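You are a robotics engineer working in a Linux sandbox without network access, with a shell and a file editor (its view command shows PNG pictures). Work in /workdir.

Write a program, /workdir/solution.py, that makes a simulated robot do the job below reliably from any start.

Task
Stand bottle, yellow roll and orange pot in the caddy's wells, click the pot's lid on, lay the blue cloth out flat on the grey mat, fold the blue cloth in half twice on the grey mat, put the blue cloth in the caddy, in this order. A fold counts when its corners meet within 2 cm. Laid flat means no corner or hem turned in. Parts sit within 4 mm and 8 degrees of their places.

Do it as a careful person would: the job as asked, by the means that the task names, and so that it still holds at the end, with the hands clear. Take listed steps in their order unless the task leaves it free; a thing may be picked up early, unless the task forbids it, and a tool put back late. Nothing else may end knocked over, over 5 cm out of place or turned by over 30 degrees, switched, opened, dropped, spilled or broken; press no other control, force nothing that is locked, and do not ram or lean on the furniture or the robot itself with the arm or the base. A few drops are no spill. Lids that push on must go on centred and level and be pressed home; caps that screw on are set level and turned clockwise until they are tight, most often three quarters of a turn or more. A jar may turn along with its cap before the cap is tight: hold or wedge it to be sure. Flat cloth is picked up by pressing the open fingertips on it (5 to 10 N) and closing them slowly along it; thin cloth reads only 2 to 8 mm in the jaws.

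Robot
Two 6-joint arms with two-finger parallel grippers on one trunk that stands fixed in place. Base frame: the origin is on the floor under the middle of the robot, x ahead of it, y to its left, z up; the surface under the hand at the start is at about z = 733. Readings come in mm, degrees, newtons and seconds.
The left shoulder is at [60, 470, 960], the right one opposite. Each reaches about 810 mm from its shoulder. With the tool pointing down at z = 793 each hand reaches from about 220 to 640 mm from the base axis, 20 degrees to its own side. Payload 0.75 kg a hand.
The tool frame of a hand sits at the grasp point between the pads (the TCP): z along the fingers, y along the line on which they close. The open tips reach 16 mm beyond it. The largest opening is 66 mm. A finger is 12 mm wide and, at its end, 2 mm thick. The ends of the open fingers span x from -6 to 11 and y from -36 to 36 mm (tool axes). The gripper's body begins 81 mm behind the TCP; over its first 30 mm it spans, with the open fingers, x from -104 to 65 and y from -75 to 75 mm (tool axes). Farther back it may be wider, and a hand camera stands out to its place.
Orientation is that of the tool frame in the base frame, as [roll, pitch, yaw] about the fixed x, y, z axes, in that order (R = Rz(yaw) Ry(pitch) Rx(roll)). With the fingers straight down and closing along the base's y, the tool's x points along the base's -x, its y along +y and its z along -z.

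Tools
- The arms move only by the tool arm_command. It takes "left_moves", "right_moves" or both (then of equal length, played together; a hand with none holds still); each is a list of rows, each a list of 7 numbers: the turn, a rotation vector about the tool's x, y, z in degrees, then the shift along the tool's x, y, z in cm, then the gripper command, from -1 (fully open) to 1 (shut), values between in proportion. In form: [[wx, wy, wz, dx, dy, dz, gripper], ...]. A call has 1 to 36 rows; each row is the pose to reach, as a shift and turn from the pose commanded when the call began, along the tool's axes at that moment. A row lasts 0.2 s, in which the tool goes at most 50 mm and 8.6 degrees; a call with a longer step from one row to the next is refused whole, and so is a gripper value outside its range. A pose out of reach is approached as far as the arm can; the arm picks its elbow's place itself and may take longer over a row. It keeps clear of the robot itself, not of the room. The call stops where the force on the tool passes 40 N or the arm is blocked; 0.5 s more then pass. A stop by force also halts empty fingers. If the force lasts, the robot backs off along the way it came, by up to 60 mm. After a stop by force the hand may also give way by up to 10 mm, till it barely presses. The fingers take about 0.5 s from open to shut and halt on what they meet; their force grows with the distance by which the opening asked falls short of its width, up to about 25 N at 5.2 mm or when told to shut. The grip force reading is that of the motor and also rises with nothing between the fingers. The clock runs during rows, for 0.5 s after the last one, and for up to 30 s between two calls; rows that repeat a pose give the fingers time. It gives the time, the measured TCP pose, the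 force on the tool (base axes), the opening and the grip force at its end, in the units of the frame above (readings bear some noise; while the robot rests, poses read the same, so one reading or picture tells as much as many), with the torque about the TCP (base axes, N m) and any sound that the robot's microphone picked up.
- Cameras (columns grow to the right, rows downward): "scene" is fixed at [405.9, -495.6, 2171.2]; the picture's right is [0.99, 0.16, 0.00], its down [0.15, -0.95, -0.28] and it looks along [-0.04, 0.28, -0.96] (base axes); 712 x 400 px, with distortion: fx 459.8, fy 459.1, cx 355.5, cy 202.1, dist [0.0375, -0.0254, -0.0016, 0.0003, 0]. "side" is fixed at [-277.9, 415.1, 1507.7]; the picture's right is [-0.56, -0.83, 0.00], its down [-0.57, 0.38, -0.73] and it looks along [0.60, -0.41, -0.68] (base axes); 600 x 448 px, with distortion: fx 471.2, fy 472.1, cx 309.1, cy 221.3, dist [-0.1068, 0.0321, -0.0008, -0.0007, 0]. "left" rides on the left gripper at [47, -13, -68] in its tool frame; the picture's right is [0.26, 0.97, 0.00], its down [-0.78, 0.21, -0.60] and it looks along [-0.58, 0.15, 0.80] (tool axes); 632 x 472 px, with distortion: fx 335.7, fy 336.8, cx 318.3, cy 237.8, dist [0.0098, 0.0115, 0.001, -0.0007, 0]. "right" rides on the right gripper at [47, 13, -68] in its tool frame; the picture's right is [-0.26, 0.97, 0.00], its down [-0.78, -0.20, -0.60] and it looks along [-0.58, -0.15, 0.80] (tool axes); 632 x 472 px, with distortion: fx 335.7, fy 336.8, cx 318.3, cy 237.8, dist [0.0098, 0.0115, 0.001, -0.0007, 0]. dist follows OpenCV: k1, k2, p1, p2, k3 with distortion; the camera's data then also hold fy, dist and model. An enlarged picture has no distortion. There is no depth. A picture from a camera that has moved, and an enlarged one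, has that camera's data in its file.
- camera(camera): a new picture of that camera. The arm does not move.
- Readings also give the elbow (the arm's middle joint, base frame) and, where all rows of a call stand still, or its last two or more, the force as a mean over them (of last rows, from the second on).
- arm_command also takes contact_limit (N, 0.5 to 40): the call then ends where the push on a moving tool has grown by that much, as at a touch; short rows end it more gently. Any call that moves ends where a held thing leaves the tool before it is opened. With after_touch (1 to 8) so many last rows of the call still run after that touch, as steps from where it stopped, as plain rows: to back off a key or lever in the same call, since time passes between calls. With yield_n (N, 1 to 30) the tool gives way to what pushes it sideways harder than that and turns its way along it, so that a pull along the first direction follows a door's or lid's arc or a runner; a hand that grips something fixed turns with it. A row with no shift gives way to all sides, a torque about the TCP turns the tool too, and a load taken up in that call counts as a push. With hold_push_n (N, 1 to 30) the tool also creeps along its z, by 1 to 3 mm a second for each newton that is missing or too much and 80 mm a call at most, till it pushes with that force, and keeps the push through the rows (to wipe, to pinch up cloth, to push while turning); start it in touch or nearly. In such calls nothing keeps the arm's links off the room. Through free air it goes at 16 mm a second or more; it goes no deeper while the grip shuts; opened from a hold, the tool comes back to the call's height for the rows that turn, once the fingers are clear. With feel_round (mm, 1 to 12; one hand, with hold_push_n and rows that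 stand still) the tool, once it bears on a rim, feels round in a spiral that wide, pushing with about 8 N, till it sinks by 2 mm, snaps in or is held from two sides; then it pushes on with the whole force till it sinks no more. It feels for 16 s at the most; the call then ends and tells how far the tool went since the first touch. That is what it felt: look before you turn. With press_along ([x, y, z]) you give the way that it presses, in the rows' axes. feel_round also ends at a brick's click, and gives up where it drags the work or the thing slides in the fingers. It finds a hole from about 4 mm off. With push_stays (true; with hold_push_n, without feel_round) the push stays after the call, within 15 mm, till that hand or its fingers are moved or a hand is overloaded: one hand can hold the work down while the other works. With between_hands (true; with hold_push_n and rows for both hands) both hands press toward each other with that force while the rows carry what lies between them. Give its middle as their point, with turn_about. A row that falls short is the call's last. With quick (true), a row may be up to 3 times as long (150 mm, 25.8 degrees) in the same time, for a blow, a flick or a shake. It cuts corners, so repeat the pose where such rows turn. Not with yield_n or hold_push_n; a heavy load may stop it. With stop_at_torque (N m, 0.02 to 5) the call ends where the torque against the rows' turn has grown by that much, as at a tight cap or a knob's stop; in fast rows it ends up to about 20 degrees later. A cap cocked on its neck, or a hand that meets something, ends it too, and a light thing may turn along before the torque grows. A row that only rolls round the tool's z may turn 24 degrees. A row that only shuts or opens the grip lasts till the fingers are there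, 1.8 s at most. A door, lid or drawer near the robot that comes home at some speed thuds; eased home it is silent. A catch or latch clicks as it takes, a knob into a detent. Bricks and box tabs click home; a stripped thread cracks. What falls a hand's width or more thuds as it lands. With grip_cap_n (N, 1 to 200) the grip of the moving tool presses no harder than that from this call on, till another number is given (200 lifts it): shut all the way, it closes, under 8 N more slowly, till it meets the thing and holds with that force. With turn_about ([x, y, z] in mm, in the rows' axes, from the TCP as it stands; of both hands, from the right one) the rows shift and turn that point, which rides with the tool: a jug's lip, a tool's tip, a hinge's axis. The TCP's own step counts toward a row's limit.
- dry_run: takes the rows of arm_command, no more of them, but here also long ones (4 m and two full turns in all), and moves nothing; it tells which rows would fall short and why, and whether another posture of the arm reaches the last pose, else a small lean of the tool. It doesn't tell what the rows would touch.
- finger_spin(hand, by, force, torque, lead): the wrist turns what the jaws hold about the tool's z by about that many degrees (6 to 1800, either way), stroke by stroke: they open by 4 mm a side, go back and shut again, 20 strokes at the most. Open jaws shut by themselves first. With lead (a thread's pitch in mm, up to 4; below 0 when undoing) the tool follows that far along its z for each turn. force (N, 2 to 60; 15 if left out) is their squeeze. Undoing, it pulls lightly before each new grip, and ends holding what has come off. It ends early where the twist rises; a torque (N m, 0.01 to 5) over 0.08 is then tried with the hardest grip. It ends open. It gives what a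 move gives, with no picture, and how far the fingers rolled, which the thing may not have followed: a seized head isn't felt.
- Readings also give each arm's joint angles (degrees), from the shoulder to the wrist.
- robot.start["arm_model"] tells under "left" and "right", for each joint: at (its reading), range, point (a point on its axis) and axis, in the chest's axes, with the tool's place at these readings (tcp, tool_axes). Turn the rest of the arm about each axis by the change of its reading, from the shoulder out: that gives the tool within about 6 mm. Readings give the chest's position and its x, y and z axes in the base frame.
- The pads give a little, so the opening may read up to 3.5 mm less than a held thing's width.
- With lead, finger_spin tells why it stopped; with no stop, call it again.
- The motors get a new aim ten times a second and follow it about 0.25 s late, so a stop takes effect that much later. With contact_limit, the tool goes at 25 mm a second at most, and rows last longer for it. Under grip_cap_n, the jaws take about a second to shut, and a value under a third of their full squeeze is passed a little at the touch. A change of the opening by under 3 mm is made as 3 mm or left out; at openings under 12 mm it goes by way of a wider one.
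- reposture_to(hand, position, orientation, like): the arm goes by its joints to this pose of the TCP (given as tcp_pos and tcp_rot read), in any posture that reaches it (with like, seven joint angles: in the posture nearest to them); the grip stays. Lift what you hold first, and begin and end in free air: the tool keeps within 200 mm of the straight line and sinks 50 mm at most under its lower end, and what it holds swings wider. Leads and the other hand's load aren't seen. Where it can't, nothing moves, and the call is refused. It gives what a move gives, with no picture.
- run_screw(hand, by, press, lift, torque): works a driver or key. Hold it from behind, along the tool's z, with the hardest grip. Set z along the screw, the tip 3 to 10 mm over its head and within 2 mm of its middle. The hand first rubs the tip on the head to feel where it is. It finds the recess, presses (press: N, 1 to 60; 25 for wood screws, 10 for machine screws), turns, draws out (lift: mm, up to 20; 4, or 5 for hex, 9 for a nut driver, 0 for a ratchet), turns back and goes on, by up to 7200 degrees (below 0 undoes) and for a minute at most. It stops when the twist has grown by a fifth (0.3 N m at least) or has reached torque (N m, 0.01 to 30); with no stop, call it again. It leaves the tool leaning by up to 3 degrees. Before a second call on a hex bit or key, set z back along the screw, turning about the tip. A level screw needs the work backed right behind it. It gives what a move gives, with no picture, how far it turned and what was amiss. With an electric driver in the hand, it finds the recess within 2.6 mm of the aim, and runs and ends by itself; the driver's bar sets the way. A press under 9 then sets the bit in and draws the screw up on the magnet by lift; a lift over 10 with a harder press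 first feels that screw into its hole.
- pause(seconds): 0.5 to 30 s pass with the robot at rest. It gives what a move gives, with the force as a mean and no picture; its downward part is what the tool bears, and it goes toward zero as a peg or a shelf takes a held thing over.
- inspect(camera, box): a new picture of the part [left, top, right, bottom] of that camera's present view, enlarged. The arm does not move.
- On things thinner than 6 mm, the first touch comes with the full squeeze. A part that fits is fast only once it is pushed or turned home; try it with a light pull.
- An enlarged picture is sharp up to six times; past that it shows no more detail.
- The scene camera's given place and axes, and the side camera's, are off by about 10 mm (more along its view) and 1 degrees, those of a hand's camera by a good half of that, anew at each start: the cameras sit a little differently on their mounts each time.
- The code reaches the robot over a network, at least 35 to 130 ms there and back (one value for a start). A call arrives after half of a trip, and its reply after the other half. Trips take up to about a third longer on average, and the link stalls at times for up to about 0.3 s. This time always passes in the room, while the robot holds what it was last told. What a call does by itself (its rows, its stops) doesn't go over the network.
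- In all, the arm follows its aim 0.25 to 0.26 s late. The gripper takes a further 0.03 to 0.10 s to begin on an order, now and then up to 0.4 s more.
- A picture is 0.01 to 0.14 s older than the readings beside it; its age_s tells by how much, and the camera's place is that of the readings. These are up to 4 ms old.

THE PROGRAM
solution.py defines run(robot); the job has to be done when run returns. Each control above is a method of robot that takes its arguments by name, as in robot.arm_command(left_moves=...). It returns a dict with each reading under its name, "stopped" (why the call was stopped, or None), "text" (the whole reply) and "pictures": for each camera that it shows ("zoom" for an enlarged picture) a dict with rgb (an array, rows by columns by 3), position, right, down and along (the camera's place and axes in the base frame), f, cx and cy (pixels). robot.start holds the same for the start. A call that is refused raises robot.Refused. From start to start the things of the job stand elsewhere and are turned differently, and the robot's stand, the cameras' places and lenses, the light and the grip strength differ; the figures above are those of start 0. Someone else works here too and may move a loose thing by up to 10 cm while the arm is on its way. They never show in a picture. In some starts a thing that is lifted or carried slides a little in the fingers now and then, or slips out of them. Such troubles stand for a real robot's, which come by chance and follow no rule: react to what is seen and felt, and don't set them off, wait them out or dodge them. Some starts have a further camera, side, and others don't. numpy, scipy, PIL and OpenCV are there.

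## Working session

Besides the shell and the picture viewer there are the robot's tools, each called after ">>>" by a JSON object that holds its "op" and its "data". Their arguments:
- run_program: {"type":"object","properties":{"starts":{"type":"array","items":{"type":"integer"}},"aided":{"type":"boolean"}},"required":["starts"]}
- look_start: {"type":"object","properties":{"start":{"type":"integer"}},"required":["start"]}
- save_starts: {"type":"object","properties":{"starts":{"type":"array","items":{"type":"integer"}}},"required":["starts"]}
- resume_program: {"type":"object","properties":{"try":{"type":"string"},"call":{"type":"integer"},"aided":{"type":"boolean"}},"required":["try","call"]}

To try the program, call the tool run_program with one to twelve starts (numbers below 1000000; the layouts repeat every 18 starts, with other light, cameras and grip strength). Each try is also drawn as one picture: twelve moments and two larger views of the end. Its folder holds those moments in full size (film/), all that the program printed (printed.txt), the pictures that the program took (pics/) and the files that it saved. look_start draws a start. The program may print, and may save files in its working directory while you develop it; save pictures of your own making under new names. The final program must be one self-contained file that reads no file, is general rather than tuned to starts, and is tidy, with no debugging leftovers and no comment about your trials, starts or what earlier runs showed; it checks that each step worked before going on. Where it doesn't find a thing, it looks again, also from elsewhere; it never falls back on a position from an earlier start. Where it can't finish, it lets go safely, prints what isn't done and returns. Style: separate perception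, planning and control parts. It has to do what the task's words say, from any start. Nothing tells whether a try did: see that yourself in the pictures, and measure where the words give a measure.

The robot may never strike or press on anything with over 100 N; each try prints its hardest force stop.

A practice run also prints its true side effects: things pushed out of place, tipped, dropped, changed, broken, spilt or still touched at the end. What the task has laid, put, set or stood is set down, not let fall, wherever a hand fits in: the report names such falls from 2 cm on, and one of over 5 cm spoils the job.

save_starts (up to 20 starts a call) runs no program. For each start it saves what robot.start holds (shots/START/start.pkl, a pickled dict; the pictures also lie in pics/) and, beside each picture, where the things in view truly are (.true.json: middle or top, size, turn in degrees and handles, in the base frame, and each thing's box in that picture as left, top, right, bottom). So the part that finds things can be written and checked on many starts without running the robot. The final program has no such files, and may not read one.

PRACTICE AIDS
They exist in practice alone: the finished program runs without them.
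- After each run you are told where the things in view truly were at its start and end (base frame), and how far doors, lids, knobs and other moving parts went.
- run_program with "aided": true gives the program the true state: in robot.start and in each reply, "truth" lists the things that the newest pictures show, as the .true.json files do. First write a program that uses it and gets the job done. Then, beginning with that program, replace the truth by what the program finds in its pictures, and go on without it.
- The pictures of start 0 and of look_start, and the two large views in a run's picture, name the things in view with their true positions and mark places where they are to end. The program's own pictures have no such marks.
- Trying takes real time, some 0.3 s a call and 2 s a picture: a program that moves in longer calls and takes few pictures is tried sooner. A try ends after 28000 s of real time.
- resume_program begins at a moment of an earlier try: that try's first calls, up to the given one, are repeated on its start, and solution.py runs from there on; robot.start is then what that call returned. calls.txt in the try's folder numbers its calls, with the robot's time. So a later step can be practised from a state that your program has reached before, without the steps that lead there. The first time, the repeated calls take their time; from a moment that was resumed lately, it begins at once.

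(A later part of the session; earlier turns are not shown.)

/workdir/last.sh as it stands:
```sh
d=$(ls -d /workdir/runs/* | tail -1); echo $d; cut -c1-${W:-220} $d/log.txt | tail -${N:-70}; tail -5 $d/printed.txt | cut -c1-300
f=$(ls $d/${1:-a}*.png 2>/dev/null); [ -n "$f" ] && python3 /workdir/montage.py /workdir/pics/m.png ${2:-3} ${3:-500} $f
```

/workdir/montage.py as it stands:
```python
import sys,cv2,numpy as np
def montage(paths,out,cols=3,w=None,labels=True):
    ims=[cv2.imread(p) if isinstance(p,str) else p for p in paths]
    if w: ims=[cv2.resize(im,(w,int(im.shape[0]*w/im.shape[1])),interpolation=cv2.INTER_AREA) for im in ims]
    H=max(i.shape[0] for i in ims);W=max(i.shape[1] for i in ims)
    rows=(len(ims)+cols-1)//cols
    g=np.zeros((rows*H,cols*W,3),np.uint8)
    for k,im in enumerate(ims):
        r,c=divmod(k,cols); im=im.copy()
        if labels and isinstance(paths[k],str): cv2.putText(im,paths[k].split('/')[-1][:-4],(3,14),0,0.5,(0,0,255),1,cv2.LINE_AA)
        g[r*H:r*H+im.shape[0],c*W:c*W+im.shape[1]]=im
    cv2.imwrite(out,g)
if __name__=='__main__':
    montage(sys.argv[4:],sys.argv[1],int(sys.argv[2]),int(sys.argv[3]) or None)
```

```bash
cd /workdir; cat src/20_views.py src/22_colour.py src/40_planning.py
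```

```text
# =============================================================================
# Perception: pictures and edge fitting
# =============================================================================

def given_pose(picture):
    axes = np.array([picture["right"], picture["down"], picture["along"]], float).T
    return frame(picture["position"], Rotation.from_matrix(axes).as_matrix())


class View:
    """A picture together with the best known pose of its camera."""

    def __init__(self, picture, pose=None):
        self.rgb = np.asarray(picture["rgb"])[..., :3].astype(np.float32)
        self.focal = np.array([picture["f"], picture.get("fy", picture["f"])], float)
        self.centre = np.array([picture["cx"], picture["cy"]], float)
        self.distortion = np.array(picture.get("dist", np.zeros(5)), float)
        self.pose = given_pose(picture) if pose is None else pose
        self.size = np.array(self.rgb.shape[1::-1])
        self.hidden = np.zeros(self.rgb.shape[:2], np.uint8)
        self.fields = {}

    @property
    def eye(self):
        return self.pose[:3, 3]

    def project(self, points, pose=None):
        """Pixels of points; those behind or far beside the camera land outside the picture."""
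        pose = self.pose if pose is None else pose
        local = (np.asarray(points, float) - pose[:3, 3]) @ pose[:3, :3]
        depth = np.maximum(local[..., 2], 1.0)
        x, y = local[..., 0] / depth, local[..., 1] / depth
        k1, k2, p1, p2, k3 = self.distortion
        r2 = np.minimum(x * x + y * y, 2.0)
        gain = 1 + r2 * (k1 + r2 * (k2 + r2 * k3))
        xy = np.clip(x * y, -1, 1)
        bent = np.stack([x * gain + 2 * p1 * xy + p2 * (r2 + 2 * np.minimum(x * x, 2)),
                         y * gain + 2 * p2 * xy + p1 * (r2 + 2 * np.minimum(y * y, 2))], -1)
        return bent * self.focal + self.centre

    def rays(self, pixels):
        pixels = np.asarray(pixels, float)
        flat = ((pixels - self.centre) / self.focal).reshape(-1, 1, 2)
        straight = cv2.undistortPoints(flat, np.eye(3), self.distortion).reshape(pixels.shape)
        return at_height(straight, 1.0) @ self.pose[:3, :3].T

    def on_plane(self, pixels, z):
        """Where the pixels' rays meet the level plane at height z, in the plan."""
        rays = self.rays(pixels)
        return self.eye[:2] + rays[..., :2] * ((z - self.eye[2]) / np.minimum(rays[..., 2:], -1e-3))

    def pixel_size(self, point):
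        """Millimetres per pixel at the point's distance."""
        return float((np.asarray(point) - self.eye) @ self.pose[:3, 2]) / self.focal[0]

    def inside(self, pixels, border=1):
        return np.all((pixels >= border) & (pixels <= self.size - 1 - border), -1)

    def shows(self, pixels):
        return self.inside(pixels) & (sample(self.hidden, pixels, order=0) == 0)

    def hide(self, points, margin=0.0):
        """Mark what lies behind the hull of the points as unseen."""
        points = np.asarray(points, float)
        points = points[(points - self.eye) @ self.pose[:3, 2] > 5]
        if len(points) >= 3:
            hull = cv2.convexHull(np.clip(self.project(points), -8000, 8000).astype(np.int32))
            cv2.fillConvexPoly(self.hidden, hull, 1)
            if margin:
                cv2.polylines(self.hidden, [hull], True, 1, max(1, int(2 * margin)))


def sample(image, pixels, order=1):
    pixels = np.asarray(pixels, float)
    rows, columns = np.atleast_1d(pixels[..., 1]), np.atleast_1d(pixels[..., 0])
    values = ndimage.map_coordinates(image, [rows, columns], order=order, mode="nearest")
    return values.reshape(pixels.shape[:-1])


def plan_image(view, field, low, high, step, z, unseen=0.0):
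    """The field as it shows on a level plane, and the points of the plan that it is taken at."""
    grid = plan_grid(low, high, step)
    pixels = view.project(at_height(grid, z))
    return np.where(view.shows(pixels), sample(field, pixels), unseen).astype(np.float32), grid


class Outline:
    """Model points on edges, each with the edge's direction and a step towards its outer side."""

    def __init__(self, points, along, outward):
        self.points, self.along, self.outward = (np.asarray(a, float) for a in (points, along, outward))

    @staticmethod
    def line(start, end, outward, count):
        start, end = np.asarray(start, float), np.asarray(end, float)
        share = (np.arange(count)[:, None] + 1.0) / (count + 1)
        return Outline(start + share * (end - start), np.tile(unit(end - start), (count, 1)),
                       np.tile(unit(outward), (count, 1)))

    @staticmethod
    def polygon(corners, z, count):
        """The sides of a level polygon whose corners run anticlockwise."""
        return Outline.join([Outline.line(at_height(a, z), at_height(b, z), at_height(-left_of(b - a), 0), count)
                             for a, b in zip(corners, np.roll(corners, -1, 0))])

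    @staticmethod
    def arc(radius, z, start, end, count, outward=(1, 0)):
        """An arc about the z axis; its outer side lies so far away from the axis and so far up."""
        angles = np.radians(np.linspace(start, end, count))
        radial = np.stack([np.cos(angles), np.sin(angles), 0 * angles], 1)
        return Outline(radius * radial + z * UP, np.cross(UP, radial), outward[0] * radial + outward[1] * UP)

    @staticmethod
    def circle(centre, radius, count):
        return Outline.arc(radius, 0, 0, 360 - 360 / count, count).moved(frame(centre))

    @staticmethod
    def join(parts):
        return Outline(*(np.concatenate([getattr(p, name) for p in parts])
                         for name in ("points", "along", "outward")))

    def moved(self, pose):
        turn = pose[:3, :3].T
        return Outline(apply(pose, self.points), self.along @ turn, self.outward @ turn)

    def only(self, keep):
        return Outline(self.points[keep], self.along[keep], self.outward[keep])


class Matches:
    """Where a picture shows the points of an outline: the steepest drop of a field near each."""

    def __init__(self, view, field, outline, reach, least_step, pose=None, either_way=False):
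        pixels = view.project(outline.points, pose)
        along = view.project(outline.points + 0.2 * outline.along, pose) - pixels
        outward = view.project(outline.points + 0.2 * outline.outward, pose) - pixels
        normals = np.stack([-along[:, 1], along[:, 0]], 1)
        normals /= np.maximum(np.linalg.norm(normals, axis=1, keepdims=True), 1e-9)
        normals *= np.where((normals * outward).sum(1) < 0, -1, 1)[:, None]
        offsets = np.arange(-reach - 2.5, reach + 2.51, 0.5)
        probes = pixels[:, None] + normals[:, None] * offsets[:, None]
        profile, seen = sample(field, probes), view.shows(probes)
        steps = profile[:, :-6] - profile[:, 6:]
        steps = (np.abs(steps) if either_way else steps) * (seen[:, :-6] & seen[:, 6:])
        offsets = offsets[3:-3]
        nearness = 1 - 0.35 * (offsets / (reach + 1)) ** 2
        best = (steps * nearness)[:, 2:-2].argmax(1) + 2
        rows = np.arange(len(best))
        around = np.stack([steps[rows, best + k] for k in range(-2, 3)], 1)
        weights = np.maximum(around - around.min(1, keepdims=True), 0) + 1e-9
        found = offsets[best] + 0.5 * (weights @ np.arange(-2, 3)) / weights.sum(1)
        self.visible = view.shows(pixels)
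        self.keep = self.visible & (steps[rows, best] > least_step)
        self.view, self.normals = view, normals[self.keep]
        self.pixels = (pixels + normals * found[:, None])[self.keep]

    def errors(self, points, pose=None):
        """Pixel distances of the outline's points, placed anew, from the edges found."""
        return ((self.view.project(points[self.keep], pose) - self.pixels) * self.normals).sum(1)


def robust_fit(errors, start, prior, spread, scale):
    """Parameters that shrink the pixel errors, outliers aside, while staying near their prior."""
    def residuals(x):
        e = errors(x) / scale
        return np.concatenate([np.sign(e) * np.sqrt(np.log1p(e * e)), (x - prior) / spread])
    origin = np.asarray(start, float)
    fit = least_squares(lambda step: residuals(origin + step - 1), np.ones(len(origin)),
                        diff_step=1e-4, max_nfev=25, xtol=1e-4, ftol=1e-4)
    return origin + fit.x - 1


def log_brightness(view):
    return np.log(view.rgb.mean(2) + 4.0)


# =============================================================================
# Perception: colours
# =============================================================================

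# Hue, the hue's tolerance, and the saturation that counts in full.
TINTS = {"orange": (22, 17, 0.5), "yellow": (49, 17, 0.5), "green": (145, 55, 0.3), "blue": (210, 32, 0.45)}


def balanced(view):
    """The picture scaled so that its bright, nearly neutral surfaces are white (1, 1, 1)."""
    if "balanced" not in view.fields:
        pixels = view.rgb[::4, ::4].reshape(-1, 3)
        top, low = pixels.max(1), pixels.min(1)
        neutral = pixels[(top - low < 0.22 * top) & (top < 252) & (top > 45)]
        if len(neutral) < 100:
            neutral = np.full((1, 3), 200.0)
        level = neutral.mean(1)
        bright = neutral[level >= np.percentile(level, 60)]
        cast = np.median(bright / bright.mean(1, keepdims=True), 0)
        smooth = cv2.GaussianBlur(view.rgb, (0, 0), 0.7)
        view.fields["balanced"] = (smooth / (cast * np.percentile(pixels.mean(1), 97))).astype(np.float32)
    return view.fields["balanced"]


def coloured(view):
    image = balanced(view)
    return image.max(2) - image.min(2) > 0.25 * image.max(2) + 0.03


def colour_field(view, colour):
    """An image that is higher by about 1 on things of the colour than beside them."""
    if colour not in view.fields:
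        image = balanced(view)
        saturation = (image.max(2) - image.min(2)) / (image.max(2) + 0.04)
        plain = np.clip((0.42 - saturation) / 0.15, 0, 1)
        if colour == "black":
            field = -plain * np.log(image.mean(2) + 0.02) / 0.5
        elif colour == "white":
            field = (plain * np.log(image.mean(2) + 0.02) - 1.5 * (1 - plain)) / 0.4
        elif colour == "shade":
            field = -log_brightness(view) / 0.4
        else:
            hue, tolerance, full = TINTS[colour]
            off = np.abs(wrap(cv2.cvtColor(image, cv2.COLOR_RGB2HSV)[..., 0] - hue))
            field = np.clip(2.5 - 2.5 * off / tolerance, 0, 1) * np.clip(saturation / full, 0, 1)
        view.fields[colour] = field.astype(np.float32)
    return view.fields[colour]


# =============================================================================
# Planning: room for the hands
# =============================================================================

WALL_BEYOND_MAT = 35.0
HAND_BODY = np.concatenate([box_points((-104, 65), (-75, 75), (-81, -111), 30),
                            box_points((35, 85), (-38, 38), (-56, -81), 25)])


def finger_points(opening):
    return np.array([[x, side * (opening / 2 + y), z] for side in (1, -1)
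                     for z, x0, x1, y0, y1 in FINGER_SECTIONS for x in (x0, x1) for y in (y0, y1)])


class Obstacles:
    """What stands on the table, as upright posts (x, y, radius, top), and the wall behind it."""

    def __init__(self, mat, posts=()):
        self.mat, self.posts = mat, np.array([(0, 0, 0, 0), *posts], float)

    def clearance(self, points):
        beside = np.linalg.norm(points[:, None, :2] - self.posts[:, :2], axis=2) - self.posts[:, 2]
        wall = MAT_SIDE / 2 + WALL_BEYOND_MAT - self.mat.local(points)[:, 0]
        return min(np.maximum(beside, points[:, 2:] - self.posts[:, 3]).min(), wall.min())

    def hand_clearance(self, pose, opening):
        body = apply(pose, HAND_BODY)
        return min(self.clearance(np.concatenate([body, apply(pose, finger_points(opening))])),
                   body[:, 2].min() - MAT_Z)

    def top(self, xy, radius):
        """The highest thing within the radius of each point of the plan."""
        near = np.linalg.norm(xy[..., None, :] - self.posts[:, :2], axis=-1) < self.posts[:, 2] + radius
        return np.where(near, self.posts[:, 3], MAT_Z).max(-1, initial=MAT_Z)

    def low_way(self, start, goal, radius, leg=45.0):
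        """Stops on a way from start to goal that passes over as little as it can, at the heights to clear."""
        share = np.linspace(0, 1, 17)[:, None]
        vias = np.concatenate([[[(start + goal[:2]) / 2]], plan_grid((270, -460), (620, 470), 25).reshape(-1, 1, 2)])
        ways = np.concatenate([start + share[:-1] * (vias - start), vias + share * (goal[:2] - vias)], 1)
        steps = np.linalg.norm(np.diff(ways, axis=1, prepend=ways[:, :1]), axis=2)
        ends = np.minimum(np.linalg.norm(ways - start, axis=2), np.linalg.norm(ways - goal[:2], axis=2))
        tops = np.array([self.top(way, radius + np.minimum(3 + 0.5 * end, 22)[:, None]) for way, end in zip(ways, ends)])
        best = (steps * (1 + (tops - MAT_Z) / 6)).sum(1).argmin()
        gone, tops = np.cumsum(steps[best]), tops[best]
        tops[-1] = max(tops[-1], goal[2])
        stops = np.linspace(0, gone[-1], 2 + int(gone[-1] / leg))
        return np.array([[*(np.interp(stop, gone, ways[best, :, k]) for k in (0, 1)),
                          tops[np.abs(gone - stop) < stops[1] + 5].max()] for stop in stops])

    def free_spot(self, near, radius):
        """The nearest place of the plan where a part stands clear of all else, wholly on the mat or wholly off it."""
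        spots = (near + plan_grid((-200, -200), (201, 201), 8)).reshape(-1, 2)
        local = self.mat.local(spots)
        free = (self.top(spots, radius + 30) == MAT_Z) & (np.abs(np.abs(local).max(1) - MAT_SIDE / 2) > radius + 4)
        free &= (spots[:, 0] > 275) & (local[:, 0] < 120) & (np.abs(local[:, 1]) < 430)
        return spots[(np.linalg.norm(spots - near, axis=1) + 1000 * ~free).argmin()]

    def raised(self, pose, opening, room=8.0):
        """The hand's pose, lifted till the hand clears what stands on the table."""
        wanted = min(room, self.hand_clearance(shifted(pose, 150 * UP), opening) - 0.1)
        while self.hand_clearance(pose, opening) < wanted:
            pose = shifted(pose, 5 * UP)
        return pose


def within_reach(arm, pose, slack=8.0):
    """The pose, drawn towards the shoulder if the arm is too short for it."""
    lack = slack - arm.kinematics.slack(pose)
    return shifted(pose, -max(lack, 0.0) * unit(arm.kinematics.shoulder_to_wrist(pose)))


# =============================================================================
# Planning: taking and placing the round parts
# =============================================================================

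def part_opening(part):
    return min(part.grip_width + 24.0, FULL_OPENING)


def grasp_pose(part, pose, yaw, lean):
    """The hand's pose on the part, leaning by so many degrees along its yaw."""
    hand = hand_pose(apply(pose, part.grip_height * UP), yaw, lean * heading(yaw))
    return shifted(hand, -hand[:3, :3] @ PADS)


def best_yaw(arm, part, foot, lean, obstacles, opening, facing):
    """The cost and the yaw of the roomiest hold on the part standing at foot."""
    azimuth, best = arm.kinematics.azimuth(foot), (np.inf, None)
    for yaw in azimuth + np.arange(-150.0, 151.0, 10.0):
        pose = grasp_pose(part, frame(foot), yaw, lean)
        if arm.kinematics.reaches(pose) and arm.kinematics.reaches(shifted(pose, 40 * UP), 4):
            room = obstacles.hand_clearance(pose, opening)
            cost = 0.4 * max(0.0, 17 - room) ** 2 + 0.03 * abs(yaw - azimuth) + 0.08 * abs(wrap(yaw - facing))
            if room > 2 and cost < best[0]:
                best = (cost, yaw)
    return best


def plan_transfer(arm, part, foot, goal, obstacles, facing=None):
    """The hand's yaw for taking the part, its lean, and its yaw at the goal; None if the arm can't do it."""
    best, broadside = (np.inf, None), bearing(goal - foot) + 90
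    for lean in (0, 6, 12, 18, 25, 32):
        if lean < best[0]:
            taking = best_yaw(arm, part, foot, lean, obstacles, part_opening(part), broadside)
            placing = best_yaw(arm, part, goal, lean, obstacles, part.grip_width + 10,
                               broadside if facing is None else facing)
            if lean + taking[0] + placing[0] < best[0]:
                best = (lean + taking[0] + placing[0], (taking[1], lean, placing[1]))
    return best[1]


def plan_righting(arm, part, pose, obstacles):
    """Yaw and lean for taking a lying part, half way to the lean that will stand it up; None if the arm can't."""
    along = bearing(pose[:2, 2])
    for yaw, lean in ((along, -38), (along + 180, 38), (along, -28), (along + 180, 28)):
        hand = grasp_pose(part, pose, yaw, lean)
        if arm.kinematics.reaches(hand) and obstacles.hand_clearance(hand, part_opening(part)) > 0:
            return yaw, lean, None
    return None


def relay_spot(mat, obstacles):
    """A free place on the mat that both arms reach."""
    spots = np.array([mat.point(x, y) for x, y in plan_grid((-140, -140), (0, 141), 10).reshape(-1, 2)])
    spots = spots[obstacles.top(spots, 75) == MAT_Z]
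    if not len(spots):
        raise Failure("there is no room on the mat to pass a part from hand to hand")
    return at_height(spots[np.linalg.norm(spots - [335, 0], axis=1).argmin()], MAT_Z)


class Hold:
    """A part in a hand."""

    def __init__(self, arm, part, pose):
        self.arm, self.part, self.grip = arm, part, inverse(arm.pose) @ pose
        self.first_grip = self.grip

    @property
    def pose(self):
        return self.arm.pose @ self.grip

    @property
    def foot(self):
        return self.pose[:3, 3]

    @property
    def lost(self):
        return self.arm.opening < 0.4 * self.part.grip_width

    @property
    def loose(self):
        """Whether the part has slid or swung too far to be trusted."""
        swung = math.degrees(math.acos(min(1.0, self.grip[:3, 2] @ self.first_grip[:3, 2])))
        at_pads = [apply(inverse(grip), PADS) for grip in (self.grip, self.first_grip)]
        return swung > 12 or norm(at_pads[0][:2]) > 6 or abs(at_pads[0][2] - at_pads[1][2]) > 8

    def hand_for(self, foot, yaw):
        """The hand's pose that has the part upright with its foot at the point."""
        axes = hand_pose(foot, yaw)[:3, :3]
        axes = swing(axes @ self.grip[:3, 2], UP) @ axes
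        return frame(foot - axes @ self.grip[:3, 3], axes)


def righting_yaw(hold, spot, obstacles):
    """The yaw nearest to the present one at which the hand can stand its part on the spot."""
    arm = hold.arm
    now = yaw_and_lean(arm.aim)[0]
    for turn in sorted(range(-180, 180, 10), key=abs):
        pose = hold.hand_for(spot, now + turn)
        if arm.kinematics.reaches(pose) and obstacles.hand_clearance(pose, arm.opening + 20) > 4:
            return now + turn
    return now
```

```bash
cd /workdir; cat src/70_parts.py; cat dev/e10.py
```

```text
# =============================================================================
# Control: keeping track of the table
# =============================================================================

class Table:
    """Where the things were last seen."""

    def __init__(self, rig, mat):
        self.rig, self.mat = rig, mat
        self.caddy, self.parts, self.cloth_posts = None, {}, []
        far = mat.centre[0] + MAT_SIDE / 2 + WALL_BEYOND_MAT
        self.zones = [((220, mat.centre[1] + y0), (far, mat.centre[1] + y1))
                      for y0, y1 in ((120, 500), (-220, 200), (-620, -140))]

    @property
    def stowed(self):
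        return self.caddy.stowed if self.caddy else []

    def floor(self, xy):
        return np.where(self.caddy.covers(xy), FLOOR_Z, self.mat.floor(xy))

    def zone_view(self, zone, camera):
        (x0, y0), (x1, y1) = zone
        return self.rig.close_up(box_points((x0, x1), (y0, y1), (TABLE_Z, 830), 1000), camera)

    def survey(self):
        """With the arms out of the way, find the caddy, the parts that are in it and the others."""
        park(self.rig)
        views, self.parts = [], {}
        for camera in self.rig.fixed_views:
            views += [(self.zone_view(zone, camera), zone) for zone in self.zones]
            if camera == "scene":
                self._note_caddy(views)
                self.note_cloth(*views[0])
            unsure = [part for part in self.stowed if find_seated(views[2][0], part, self.caddy.seat(part)) is None]
            for part in PARTS:
                if part not in self.parts and (part not in self.stowed or part in unsure):
                    self._note_part(part, views[-3:])
            if all(part in self.parts or part in self.stowed for part in PARTS):
                break

    def _note_caddy(self, views):
        for view, zone in views[::-1]:
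            caddy = find_caddy(view, *zone, self.stowed)
            if caddy:
                self.caddy = caddy
                return
        raise Failure("the caddy was not found")

    def _note_part(self, part, views):
        def best(lying):
            finds = [find_part(view, part, (low[0], max(low[1], self.mat.centre[1] - 490)), high, self.floor, lying)
                     for view, (low, high) in views]
            return max(finds, key=lambda find: find[0])

        share, pose = best(False)
        if share < 0.75 and part is not LID:
            share, pose = max((share, pose), best(True), key=lambda find: find[0])
        if share > SEEN:
            if norm((pose[:3, 3] - self.caddy.seat(part))[:2]) < 8 and part is not LID:
                self.stowed.extend({part} - set(self.stowed))
            elif part not in self.stowed or (share > 0.7 and norm((pose[:3, 3] - self.caddy.seat(part))[:2]) > 45):
                self.parts[part] = pose
                self.caddy.stowed = [other for other in self.stowed if other is not part]

    def note_cloth(self, view, zone):
        blue, grid = plan_image(view, colour_field(view, "blue"), *zone, 5.0, 745.0)
        cloth = ndimage.binary_opening(blue > 0.5, iterations=4)
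        self.cloth_posts = [(*xy, 20, 790) for xy in grid[::4, ::4][cloth[::4, ::4]]]

    def obstacles(self, without=None):
        walls = Outline.polygon(TRAY_CENTRE + rectangle(TRAY_HALF, TRAY_HALF), 0, 18).points
        posts = self.cloth_posts + [(*self.caddy.point(xy)[:2], 7, RIM_Z) for xy in walls]
        for part in PARTS:
            posts.append((*self.caddy.seat(part)[:2], part.radius + 4, RIM_Z))
            pose = frame(self.caddy.seat(part)) if part in self.stowed else self.parts.get(part)
            if part is not without and pose is not None:
                top = part.hull(pose)[:, 2].max()
                posts += [(*apply(pose, UP * z)[:2], part.radius, top) for z in np.linspace(0, part.height, 4)]
        return Obstacles(self.mat, posts)

    def refit_caddy(self, view, hold):
        """Take the caddy's place from a hand camera's picture; False if that doesn't show it there."""
        for part in self.stowed:
            view.hide(part.hull(frame(self.caddy.seat(part))), margin=4)
        view.hide(hold.part.hull(hold.pose), margin=2)
        caddy, share = self.caddy.fitted(view, least_seen=0.12)
        if share > 0.45:
            self.caddy = caddy
        return share > 0.45

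    def caddy_stayed(self):
        """Whether a fixed camera shows the caddy where it was, though an arm may hide some of it."""
        for camera in self.rig.fixed_views:
            caddy, share = self.caddy.fitted(self.zone_view(self.zones[2], camera))
            if share > 0.3 and norm(caddy.seat(POT) - self.caddy.seat(POT)) < 5:
                return True
        return False


# =============================================================================
# Control: putting the round parts in the caddy
# =============================================================================

class Mishap(Exception):
    """Something isn't where it was, or has left the hand: look again and go on from there."""


class Stower:
    """Brings the round parts to the caddy: the left hand passes them over the mat to the right one."""

    TRIES = 12
    CARRY_HEIGHT = 14.0

    def __init__(self, rig, table):
        self.rig, self.table = rig, table

    def stow(self, part):
        table = self.table
        for _ in range(self.TRIES):
            if part in table.stowed:
                return
            try:
                if part in table.parts:
                    self._advance(part, table.parts[part])
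            except Mishap as mishap:
                print(f"{mishap}; looking again")
            table.survey()
        if part not in table.stowed:
            raise Failure(f"the {part.name} could not be put in its place")

    def _advance(self, part, pose):
        """Take the part one stage further."""
        rig, table = self.rig, self.table
        obstacles, seat = table.obstacles(part), table.caddy.seat(part)
        facing = bearing(table.caddy.point((0, 40)) - seat)
        arms = (rig.right, rig.left) if table.mat.local(pose[:2, 3])[1] < 100 else (rig.left, rig.right)
        for arm in arms:
            goal = seat if arm is rig.right else relay_spot(table.mat, obstacles)

            def planner(pose):
                if tilt(pose) > 45:
                    return plan_righting(arm, part, pose, obstacles)
                return plan_transfer(arm, part, pose[:3, 3], goal, obstacles, facing if arm is rig.right else None)

            if planner(pose):
                hold, yaw = self._take(arm, part, pose, planner)
                if yaw is None:
                    self._put_aside(hold, "lay on its side")
                elif arm is rig.left:
                    self._carry(hold, goal, yaw)
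                    self._set_down(hold, goal, yaw)
                else:
                    self._insert(hold, yaw)
                return
        raise Mishap(f"neither hand reaches the {part.name}")

    @staticmethod
    def _depth(part):
        return 7.0 if part is LID else RIM_Z - FLOOR_Z

    def _take(self, arm, part, pose, planner):
        """Look at the part from just above it, then grip it; returns the hold and the hand's yaw for the goal."""
        rig, table, lying, plan = self.rig, self.table, tilt(pose) > 45, None
        over = 14 + (part.radius if lying else part.height - part.grip_height)
        for _ in range(6):
            if plan is None:
                plan = planner(pose)
                if plan is None:
                    raise Mishap(f"the {part.name} is out of this hand's reach")
                hover = shifted(grasp_pose(part, pose, *plan[:2]), (over + 24) * UP)
                rig.travel({arm: within_reach(arm, hover)}, opening=part_opening(part), rest=2)
            share, seen = find_part(rig.hand_view(arm), part, pose[:2, 3] - 130, pose[:2, 3] + 130, table.floor, lying)
            if share < SEEN:
                raise Mishap(f"the {part.name} is no longer where it was")
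            moved = max(norm(apply(seen, z * UP)[:2] - apply(pose, z * UP)[:2]) for z in (0, part.height))
            pose = frame(at_height(seen[:2, 3], table.floor(seen[:2, 3]) + lying * part.radius), seen[:3, :3])
            grasp = grasp_pose(part, pose, *plan[:2])
            if moved > 12:
                plan = None
            elif moved < 2.5 and pose_gap(arm.pose, shifted(grasp, over * UP))[0] < 4:
                break
            else:
                rig.go(arm, shifted(grasp, over * UP), tolerance=1.5, speed=80, rest=1)
        else:
            raise Mishap(f"the hand could not be brought over the {part.name}")
        if not rig.go(arm, shifted(grasp, 8 * UP), speed=80, contact_limit=14):
            raise Mishap(f"the fingers met something beside the {part.name}")
        rig.go(arm, grasp, speed=40, rest=1)
        rig.set_opening([arm], part.grip_width + 4, rows=2)
        rig.set_opening([arm], 0, pressing=True)
        if abs(arm.opening - part.grip_width) > 5:
            rig.set_opening([arm], part_opening(part))
            raise Mishap(f"the {part.name} was missed")
        grip = inverse(arm.pose) @ pose
        grip[1, 3] -= apply(grip, part.grip_height * UP)[1]
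        return Hold(arm, part, arm.pose @ grip), plan[2]

    def _check(self, hold):
        if hold.lost:
            self._let_go(hold, FULL_OPENING)
            raise Mishap(f"the {hold.part.name} has slipped out of the hand")

    def _look_at(self, hold):
        """A picture from the hand, which also tells how the part now sits in it."""
        self._check(hold)
        view = self.rig.hand_view(hold.arm)
        pose = find_held(view, hold.part, hold.arm.pose, [hold.arm.pose @ hold.first_grip, hold.pose])
        if pose is not None:
            hold.grip = inverse(hold.arm.pose) @ pose
        return view

    def _watch(self, hold):
        view = self._look_at(hold)
        if hold.loose:
            self._put_aside(hold, "slid in the fingers")
        return view

    def _carry(self, hold, goal, yaw):
        """Carry the part low, round what stands in the way and watching it, till it hangs over the goal."""
        arm, part = hold.arm, hold.part
        obstacles = self.table.obstacles(part)
        start_yaw = arm.unwound(yaw_and_lean(arm.pose)[0], arm.pose)
        way = obstacles.low_way(hold.foot[:2], goal, part.radius) + UP * self.CARRY_HEIGHT
        yaws = start_yaw + (yaw - start_yaw) * np.maximum(np.linspace(-1.5, 1, len(way)), 0)
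        hands = [hold.hand_for(foot, turn) for foot, turn in zip(way, yaws)]
        rises = [max(obstacles.raised(pose, arm.opening)[2, 3] - pose[2, 3]
                     for pose in (arm.between(a, b, share) for share in (0, 0.33, 0.67, 1)))
                 for a, b in zip(hands, hands[1:])]
        for k, (foot, turn) in enumerate(zip(way, yaws)):
            foot = foot + UP * max(rises[max(k - 1, 0):k + 1])
            self.rig.go(arm, within_reach(arm, hold.hand_for(foot, turn), 3), speed=120)
            view = self._watch(hold)
            if goal[2] > RIM_Z - 1 and norm(foot[:2] - goal[:2]) < 120:
                self.table.refit_caddy(view, hold)

    def _put_aside(self, hold, trouble):
        """Right the part and stand it on the nearest free spot, to look round and grip it anew."""
        arm, part = hold.arm, hold.part
        obstacles = self.table.obstacles(part)
        self._look_at(hold)
        here = apply(hold.pose, part.grip_height * UP)[:2]
        spot = obstacles.free_spot(here, part.radius)
        spot = at_height(spot, self.table.floor(spot))
        top = obstacles.top(np.linspace(here, spot[:2], 9), part.radius + 5).max() + self.CARRY_HEIGHT
        yaw = righting_yaw(hold, spot, obstacles)
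        over = hold.hand_for(at_height(spot, top), yaw)
        level = max(over[2, 3], arm.position[2] + top - part.hull(hold.pose)[:, 2].min())
        way = [obstacles.raised(frame(at_height(pose[:2, 3], level), pose[:3, :3]), arm.opening)
               for pose in (arm.between(arm.aim, over, share) for share in np.linspace(0, 1, 4))]
        self.rig.go(arm, [within_reach(arm, pose, 3) for pose in way], speed=80, rest=1)
        self._set_down(hold, spot, yaw)
        raise Mishap(f"the {part.name} {trouble} and was set down")

    def _set_down(self, hold, spot, yaw):
        for _ in range(3):
            self.rig.go(hold.arm, hold.hand_for(spot + 7 * UP, yaw), speed=50, rest=1)
            self._look_at(hold)
            if tilt(hold.pose) < 3 and hold.foot[2] > spot[2] + 2:
                break
        self.rig.go(hold.arm, hold.hand_for(spot - 2 * UP, yaw), speed=25, rest=1, pressing=True)
        self._check(hold)
        self._let_go(hold, part_opening(hold.part) + 8 * hold.loose)

    def _let_go(self, hold, opening):
        arm, part = hold.arm, hold.part
        self.rig.play({arm: [(arm.aim, width) for width in (arm.opening, arm.opening + 6, opening)]}, pressing=True)
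        clear = shifted(arm.pose, UP * max(10.0, part.hull(hold.pose)[:, 2].max() + 16 - arm.tips[2]))
        self.rig.go(arm, within_reach(arm, clear, 3), speed=60, rest=1)

    def _align(self, hold, yaw):
        """Bring the part's foot over the mouth of its place, seeing both in one picture."""
        for _ in range(3):
            if not self.table.refit_caddy(self._watch(hold), hold) and not self.table.caddy_stayed():
                self._put_aside(hold, "has no caddy under it")
            mouth = self.table.caddy.seat(hold.part) + UP * (self._depth(hold.part) + 5)
            if norm((hold.foot - mouth)[:2]) < 1.5 and abs(hold.foot[2] - mouth[2]) < 2.5 and tilt(hold.pose) < 1.5:
                break
            self.rig.go(hold.arm, hold.hand_for(mouth, yaw), tolerance=1.2, speed=40, rest=1)

    def _feed(self, hold, yaw):
        """Lower the part by small steps, steering against its drift; whether it has gone into the mouth."""
        seat, depth, lead = self.table.caddy.seat(hold.part), self._depth(hold.part), np.zeros(3)
        for below in range(-2, 13, 2):
            self.rig.go(hold.arm, hold.hand_for(seat + lead + UP * (depth - below), yaw), speed=20, rest=1, pressing=True)
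            self._check(hold)
            if hold.foot[2] < seat[2] + depth - (2.5 if hold.part is LID else 6):
                return True
            if hold.arm.force[2] > 12:
                break
            lead[:2] += 0.7 * (seat - hold.foot)[:2]
        return False

    def _press_home(self, hold):
        """Push the part straight down; whether it has come to its seat, the lid with a snap."""
        rig, arm, seat = self.rig, hold.arm, self.table.caddy.seat(hold.part)
        home = shifted(arm.aim, UP * (seat[2] - apply(arm.aim, hold.grip[:3, 3])[2]))
        for beyond in (3, 7, 12, 18, 25, 33) if hold.part is LID else (3, 8):
            free = rig.go(arm, shifted(home, -beyond * UP), speed=25, rest=2, pressing=True)
            done = "snap" in rig.heard or "click" in rig.heard if hold.part is LID else hold.foot[2] < seat[2] + 2.5
            if done or not free or arm.force[2] > 30:
                break
        rig.go(arm, shifted(home, UP * (arm.position[2] - home[2, 3] - 1)), speed=50, pressing=True)
        return done or (hold.part is LID and hold.foot[2] < seat[2] + 1.5)

    def _insert(self, hold, yaw):
        rig, table, arm, part = self.rig, self.table, hold.arm, hold.part
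        if not table.caddy_stayed():
            self._let_go(hold, part_opening(part))
            raise Mishap("the caddy is no longer where it was")
        self._carry(hold, table.caddy.seat(part) + UP * self._depth(part), yaw)
        for _ in range(6):
            self._align(hold, yaw)
            rig.heard = ""
            if self._feed(hold, yaw) and self._press_home(hold):
                self._let_go(hold, part.grip_width + 10)
                table.stowed.append(part)
                return
            above = table.caddy.seat(part)[2] + self._depth(part) + 8
            rig.go(arm, shifted(arm.aim, UP * (above - apply(arm.aim, hold.grip[:3, 3])[2])), speed=40, rest=1)
        self._put_aside(hold, "would not go in")


def rigid(robot,rig,mat):
    trace(rig);F=[];Z=[]
    def keep(v,shapes,pose):
        F.append((robot.n,[(c,s.moved(pose).points) for c,s in shapes]));pickle.dump(F,open('fits.pkl','wb'))
    def fh(r,v,part,H,exp):
        if r is None: return robot.n,'NOT SEEN'
        keep(v,part.outlines(r,v.eye),r)
        if norm(r[:3,3]-exp[1][:3,3])>1.5: return robot.n,part.name,'foot',r[:3,3],'pads',apply(inverse(r),apply(H,PADS)),'tilt %.1f'%tilt(r)
    def fp(r,v,part,*a):
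        if v.focal[0]<400:
            if r[1] is None: return robot.n,'NOT SEEN'
            keep(v,part.outlines(r[1],v.eye),r[1]);return robot.n,part.name,r[1][:3,3],'%.2f'%r[0],r[1][:2,2]
    def fc(r,c,v,*a):
        if v.focal[0]<400:
            keep(v,c.outlines(r[0].pose,v.eye),r[0].pose);return robot.n,r[0].pose[:3,3],'%.1f %.2f'%(bearing(r[0].pose[:2,0]),r[1])
    def zv(r,t,zone,cam):
        save_view(r,'z%03d'%robot.n);Z.append((robot.n,zone,cam,robot.truth,[p.name for p in t.stowed]));pickle.dump(Z,open('zones.pkl','wb'))
    def sv(r,t): return robot.n,{p.name:P[:3,3].astype(int).tolist() for p,P in t.parts.items()},t.caddy.pose[:2,3],[p.name for p in t.stowed]
    wrap_log(None,'find_held',fh);wrap_log(None,'find_part',fp);wrap_log(Caddy,'fitted',fc);wrap_log(Table,'zone_view',zv);wrap_log(Table,'survey',sv)
    wrap_log(Stower,'_feed',lambda r,s,h,y:(robot.n,r,h.foot-s.table.caddy.seat(h.part)));wrap_log(Stower,'_press_home',lambda r,s,h:(robot.n,r,h.foot-s.table.caddy.seat(h.part),rig.heard));wrap_log(None,'find_seated',lambda r,v,p,seat:None if r is not None else (robot.n,p.name,'unsure'));wrap_log(Table,'caddy_stayed',lambda r,t:(robot.n,r))
    table=Table(rig,mat);st=Stower(rig,table)
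    try:
        table.survey()
        for p in PARTS:
            st.stow(p);log(p.name,'done',robot.n,round(time.time()-robot.t0))
    except Failure as e: log('FAIL',e)
    park(rig);save_state(rig,'stowed',mat=(mat.centre,mat.yaw),caddy=table.caddy.pose)
def run(robot):
    robot=Spy(robot);rig=Rig(robot);mat=calibrate(rig);save_state(rig,mat=(mat.centre,mat.yaw));rigid(robot,rig,mat)
```

```bash
cd /workdir; bash last.sh "[ah]" 3 520; ls runs/023_start2; cat src/25_calibration.py | sed -n 1,60p
```

```text
/workdir/runs/023_start2
0 [[684, 444, 731], [638, 379, 731], [556, 296, 731], [689, 347, 731]] 0.2 sides [ 97.  80. 117. 142.]
  pressed left [576.7 309.9 731.3] want [573.2 310.4] F [-4.4  2.   5.2] depth 10.3 lean 0
  lifted left open 1.9
2 [[491, -42, 734], [337, 138, 734], [347, 346, 753], [307, 59, 739]] 0.52 sides [210. 237. 210. 291.]
saved state at call 508 real 56
a_0.png
a_1.png
a_1.view
a_2.png
a_3.png
a_3.view
calls.txt
film
film.png
h_pl0.png
h_pl0.view
h_pl1.png
h_pl1.view
h_pl2.png
h_pl2.view
log.txt
pics
printed.txt
solution.py
state.pkl
v_0.png
v_0.view
v_2.png
v_2.view
# =============================================================================
# Perception: the mat as a gauge for cameras and arms
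# =============================================================================

class Mat:
    def __init__(self, centre, yaw):
        self.centre, self.yaw = np.asarray(centre, float), float(yaw)
        self.pose = plan_pose(self.centre, self.yaw)
        self.corners = apply(self.pose, at_height(rectangle(MAT_SIDE / 2, MAT_SIDE / 2), MAT_Z))

    def point(self, x, y):
        return apply(self.pose, [x, y, 0.0])[:2]

    def local(self, xy):
        return apply(inverse(self.pose), at_height(xy, 0.0))[..., :2]

    def floor(self, xy):
        """The height of the table or the mat at points of the plan."""
        return np.where(np.abs(self.local(xy)).max(-1) < MAT_SIDE / 2, MAT_Z, TABLE_Z)


MAT_OUTLINE = Outline.polygon(rectangle(MAT_SIDE / 2, MAT_SIDE / 2), MAT_Z - 0.5, 50)


def mat_field(view):
    """High on the grey mat and low on the white table; coloured things are hidden."""
    view.hidden |= cv2.dilate(coloured(view).astype(np.uint8), np.ones((5, 5), np.uint8))
    return -log_brightness(view)


def find_mat(view):
    """The mat in a fixed camera's picture: a square darker than the table along all its sides."""
    step, middle = 4.0, 72
    plan, grid = plan_image(view, log_brightness(view), (120, -560), (880, 560), step, MAT_Z, np.nan)
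    plan = np.nan_to_num(plan, nan=float(np.nanmedian(plan)))
    best = (0.2, None)
    for yaw in np.arange(-44.0, 45.0, 2.0):
        outline, contrasts = MAT_OUTLINE.moved(plan_pose((0, 0), yaw)), []
        for points, outward in zip(np.split(outline.points, 4), np.split(outline.outward, 4)):
            kernel = np.zeros((2 * middle + 1, 2 * middle + 1), np.float32)
            for sign in (1, -1):
                cells = np.round((points + 9 * sign * outward)[:, :2] / step).astype(int) + middle
                np.add.at(kernel, (cells[:, 0], cells[:, 1]), sign / len(cells))
            contrasts.append(cv2.filter2D(plan, -1, kernel, borderType=cv2.BORDER_REPLICATE))
        score = 0.8 * np.min(contrasts, 0) + 0.2 * np.mean(contrasts, 0)
        cell = np.unravel_index(score.argmax(), score.shape)
        if score[cell] > best[0]:
            best = (score[cell], Mat(grid[cell], yaw))
    return best[1]


def fit_fixed_camera(view, mat, mat_spread):
    """The camera's pose and the mat's place that fit the mat's edges; None if they don't."""
    field, given = mat_field(view), view.pose
    spread = np.array([10, 10, 12, 1, 1, 1, mat_spread, mat_spread, mat_spread / 10])
    x = np.zeros(9)

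    def outline(x):
        return MAT_OUTLINE.moved(plan_pose(mat.centre + x[6:8], mat.yaw + x[8]))
```

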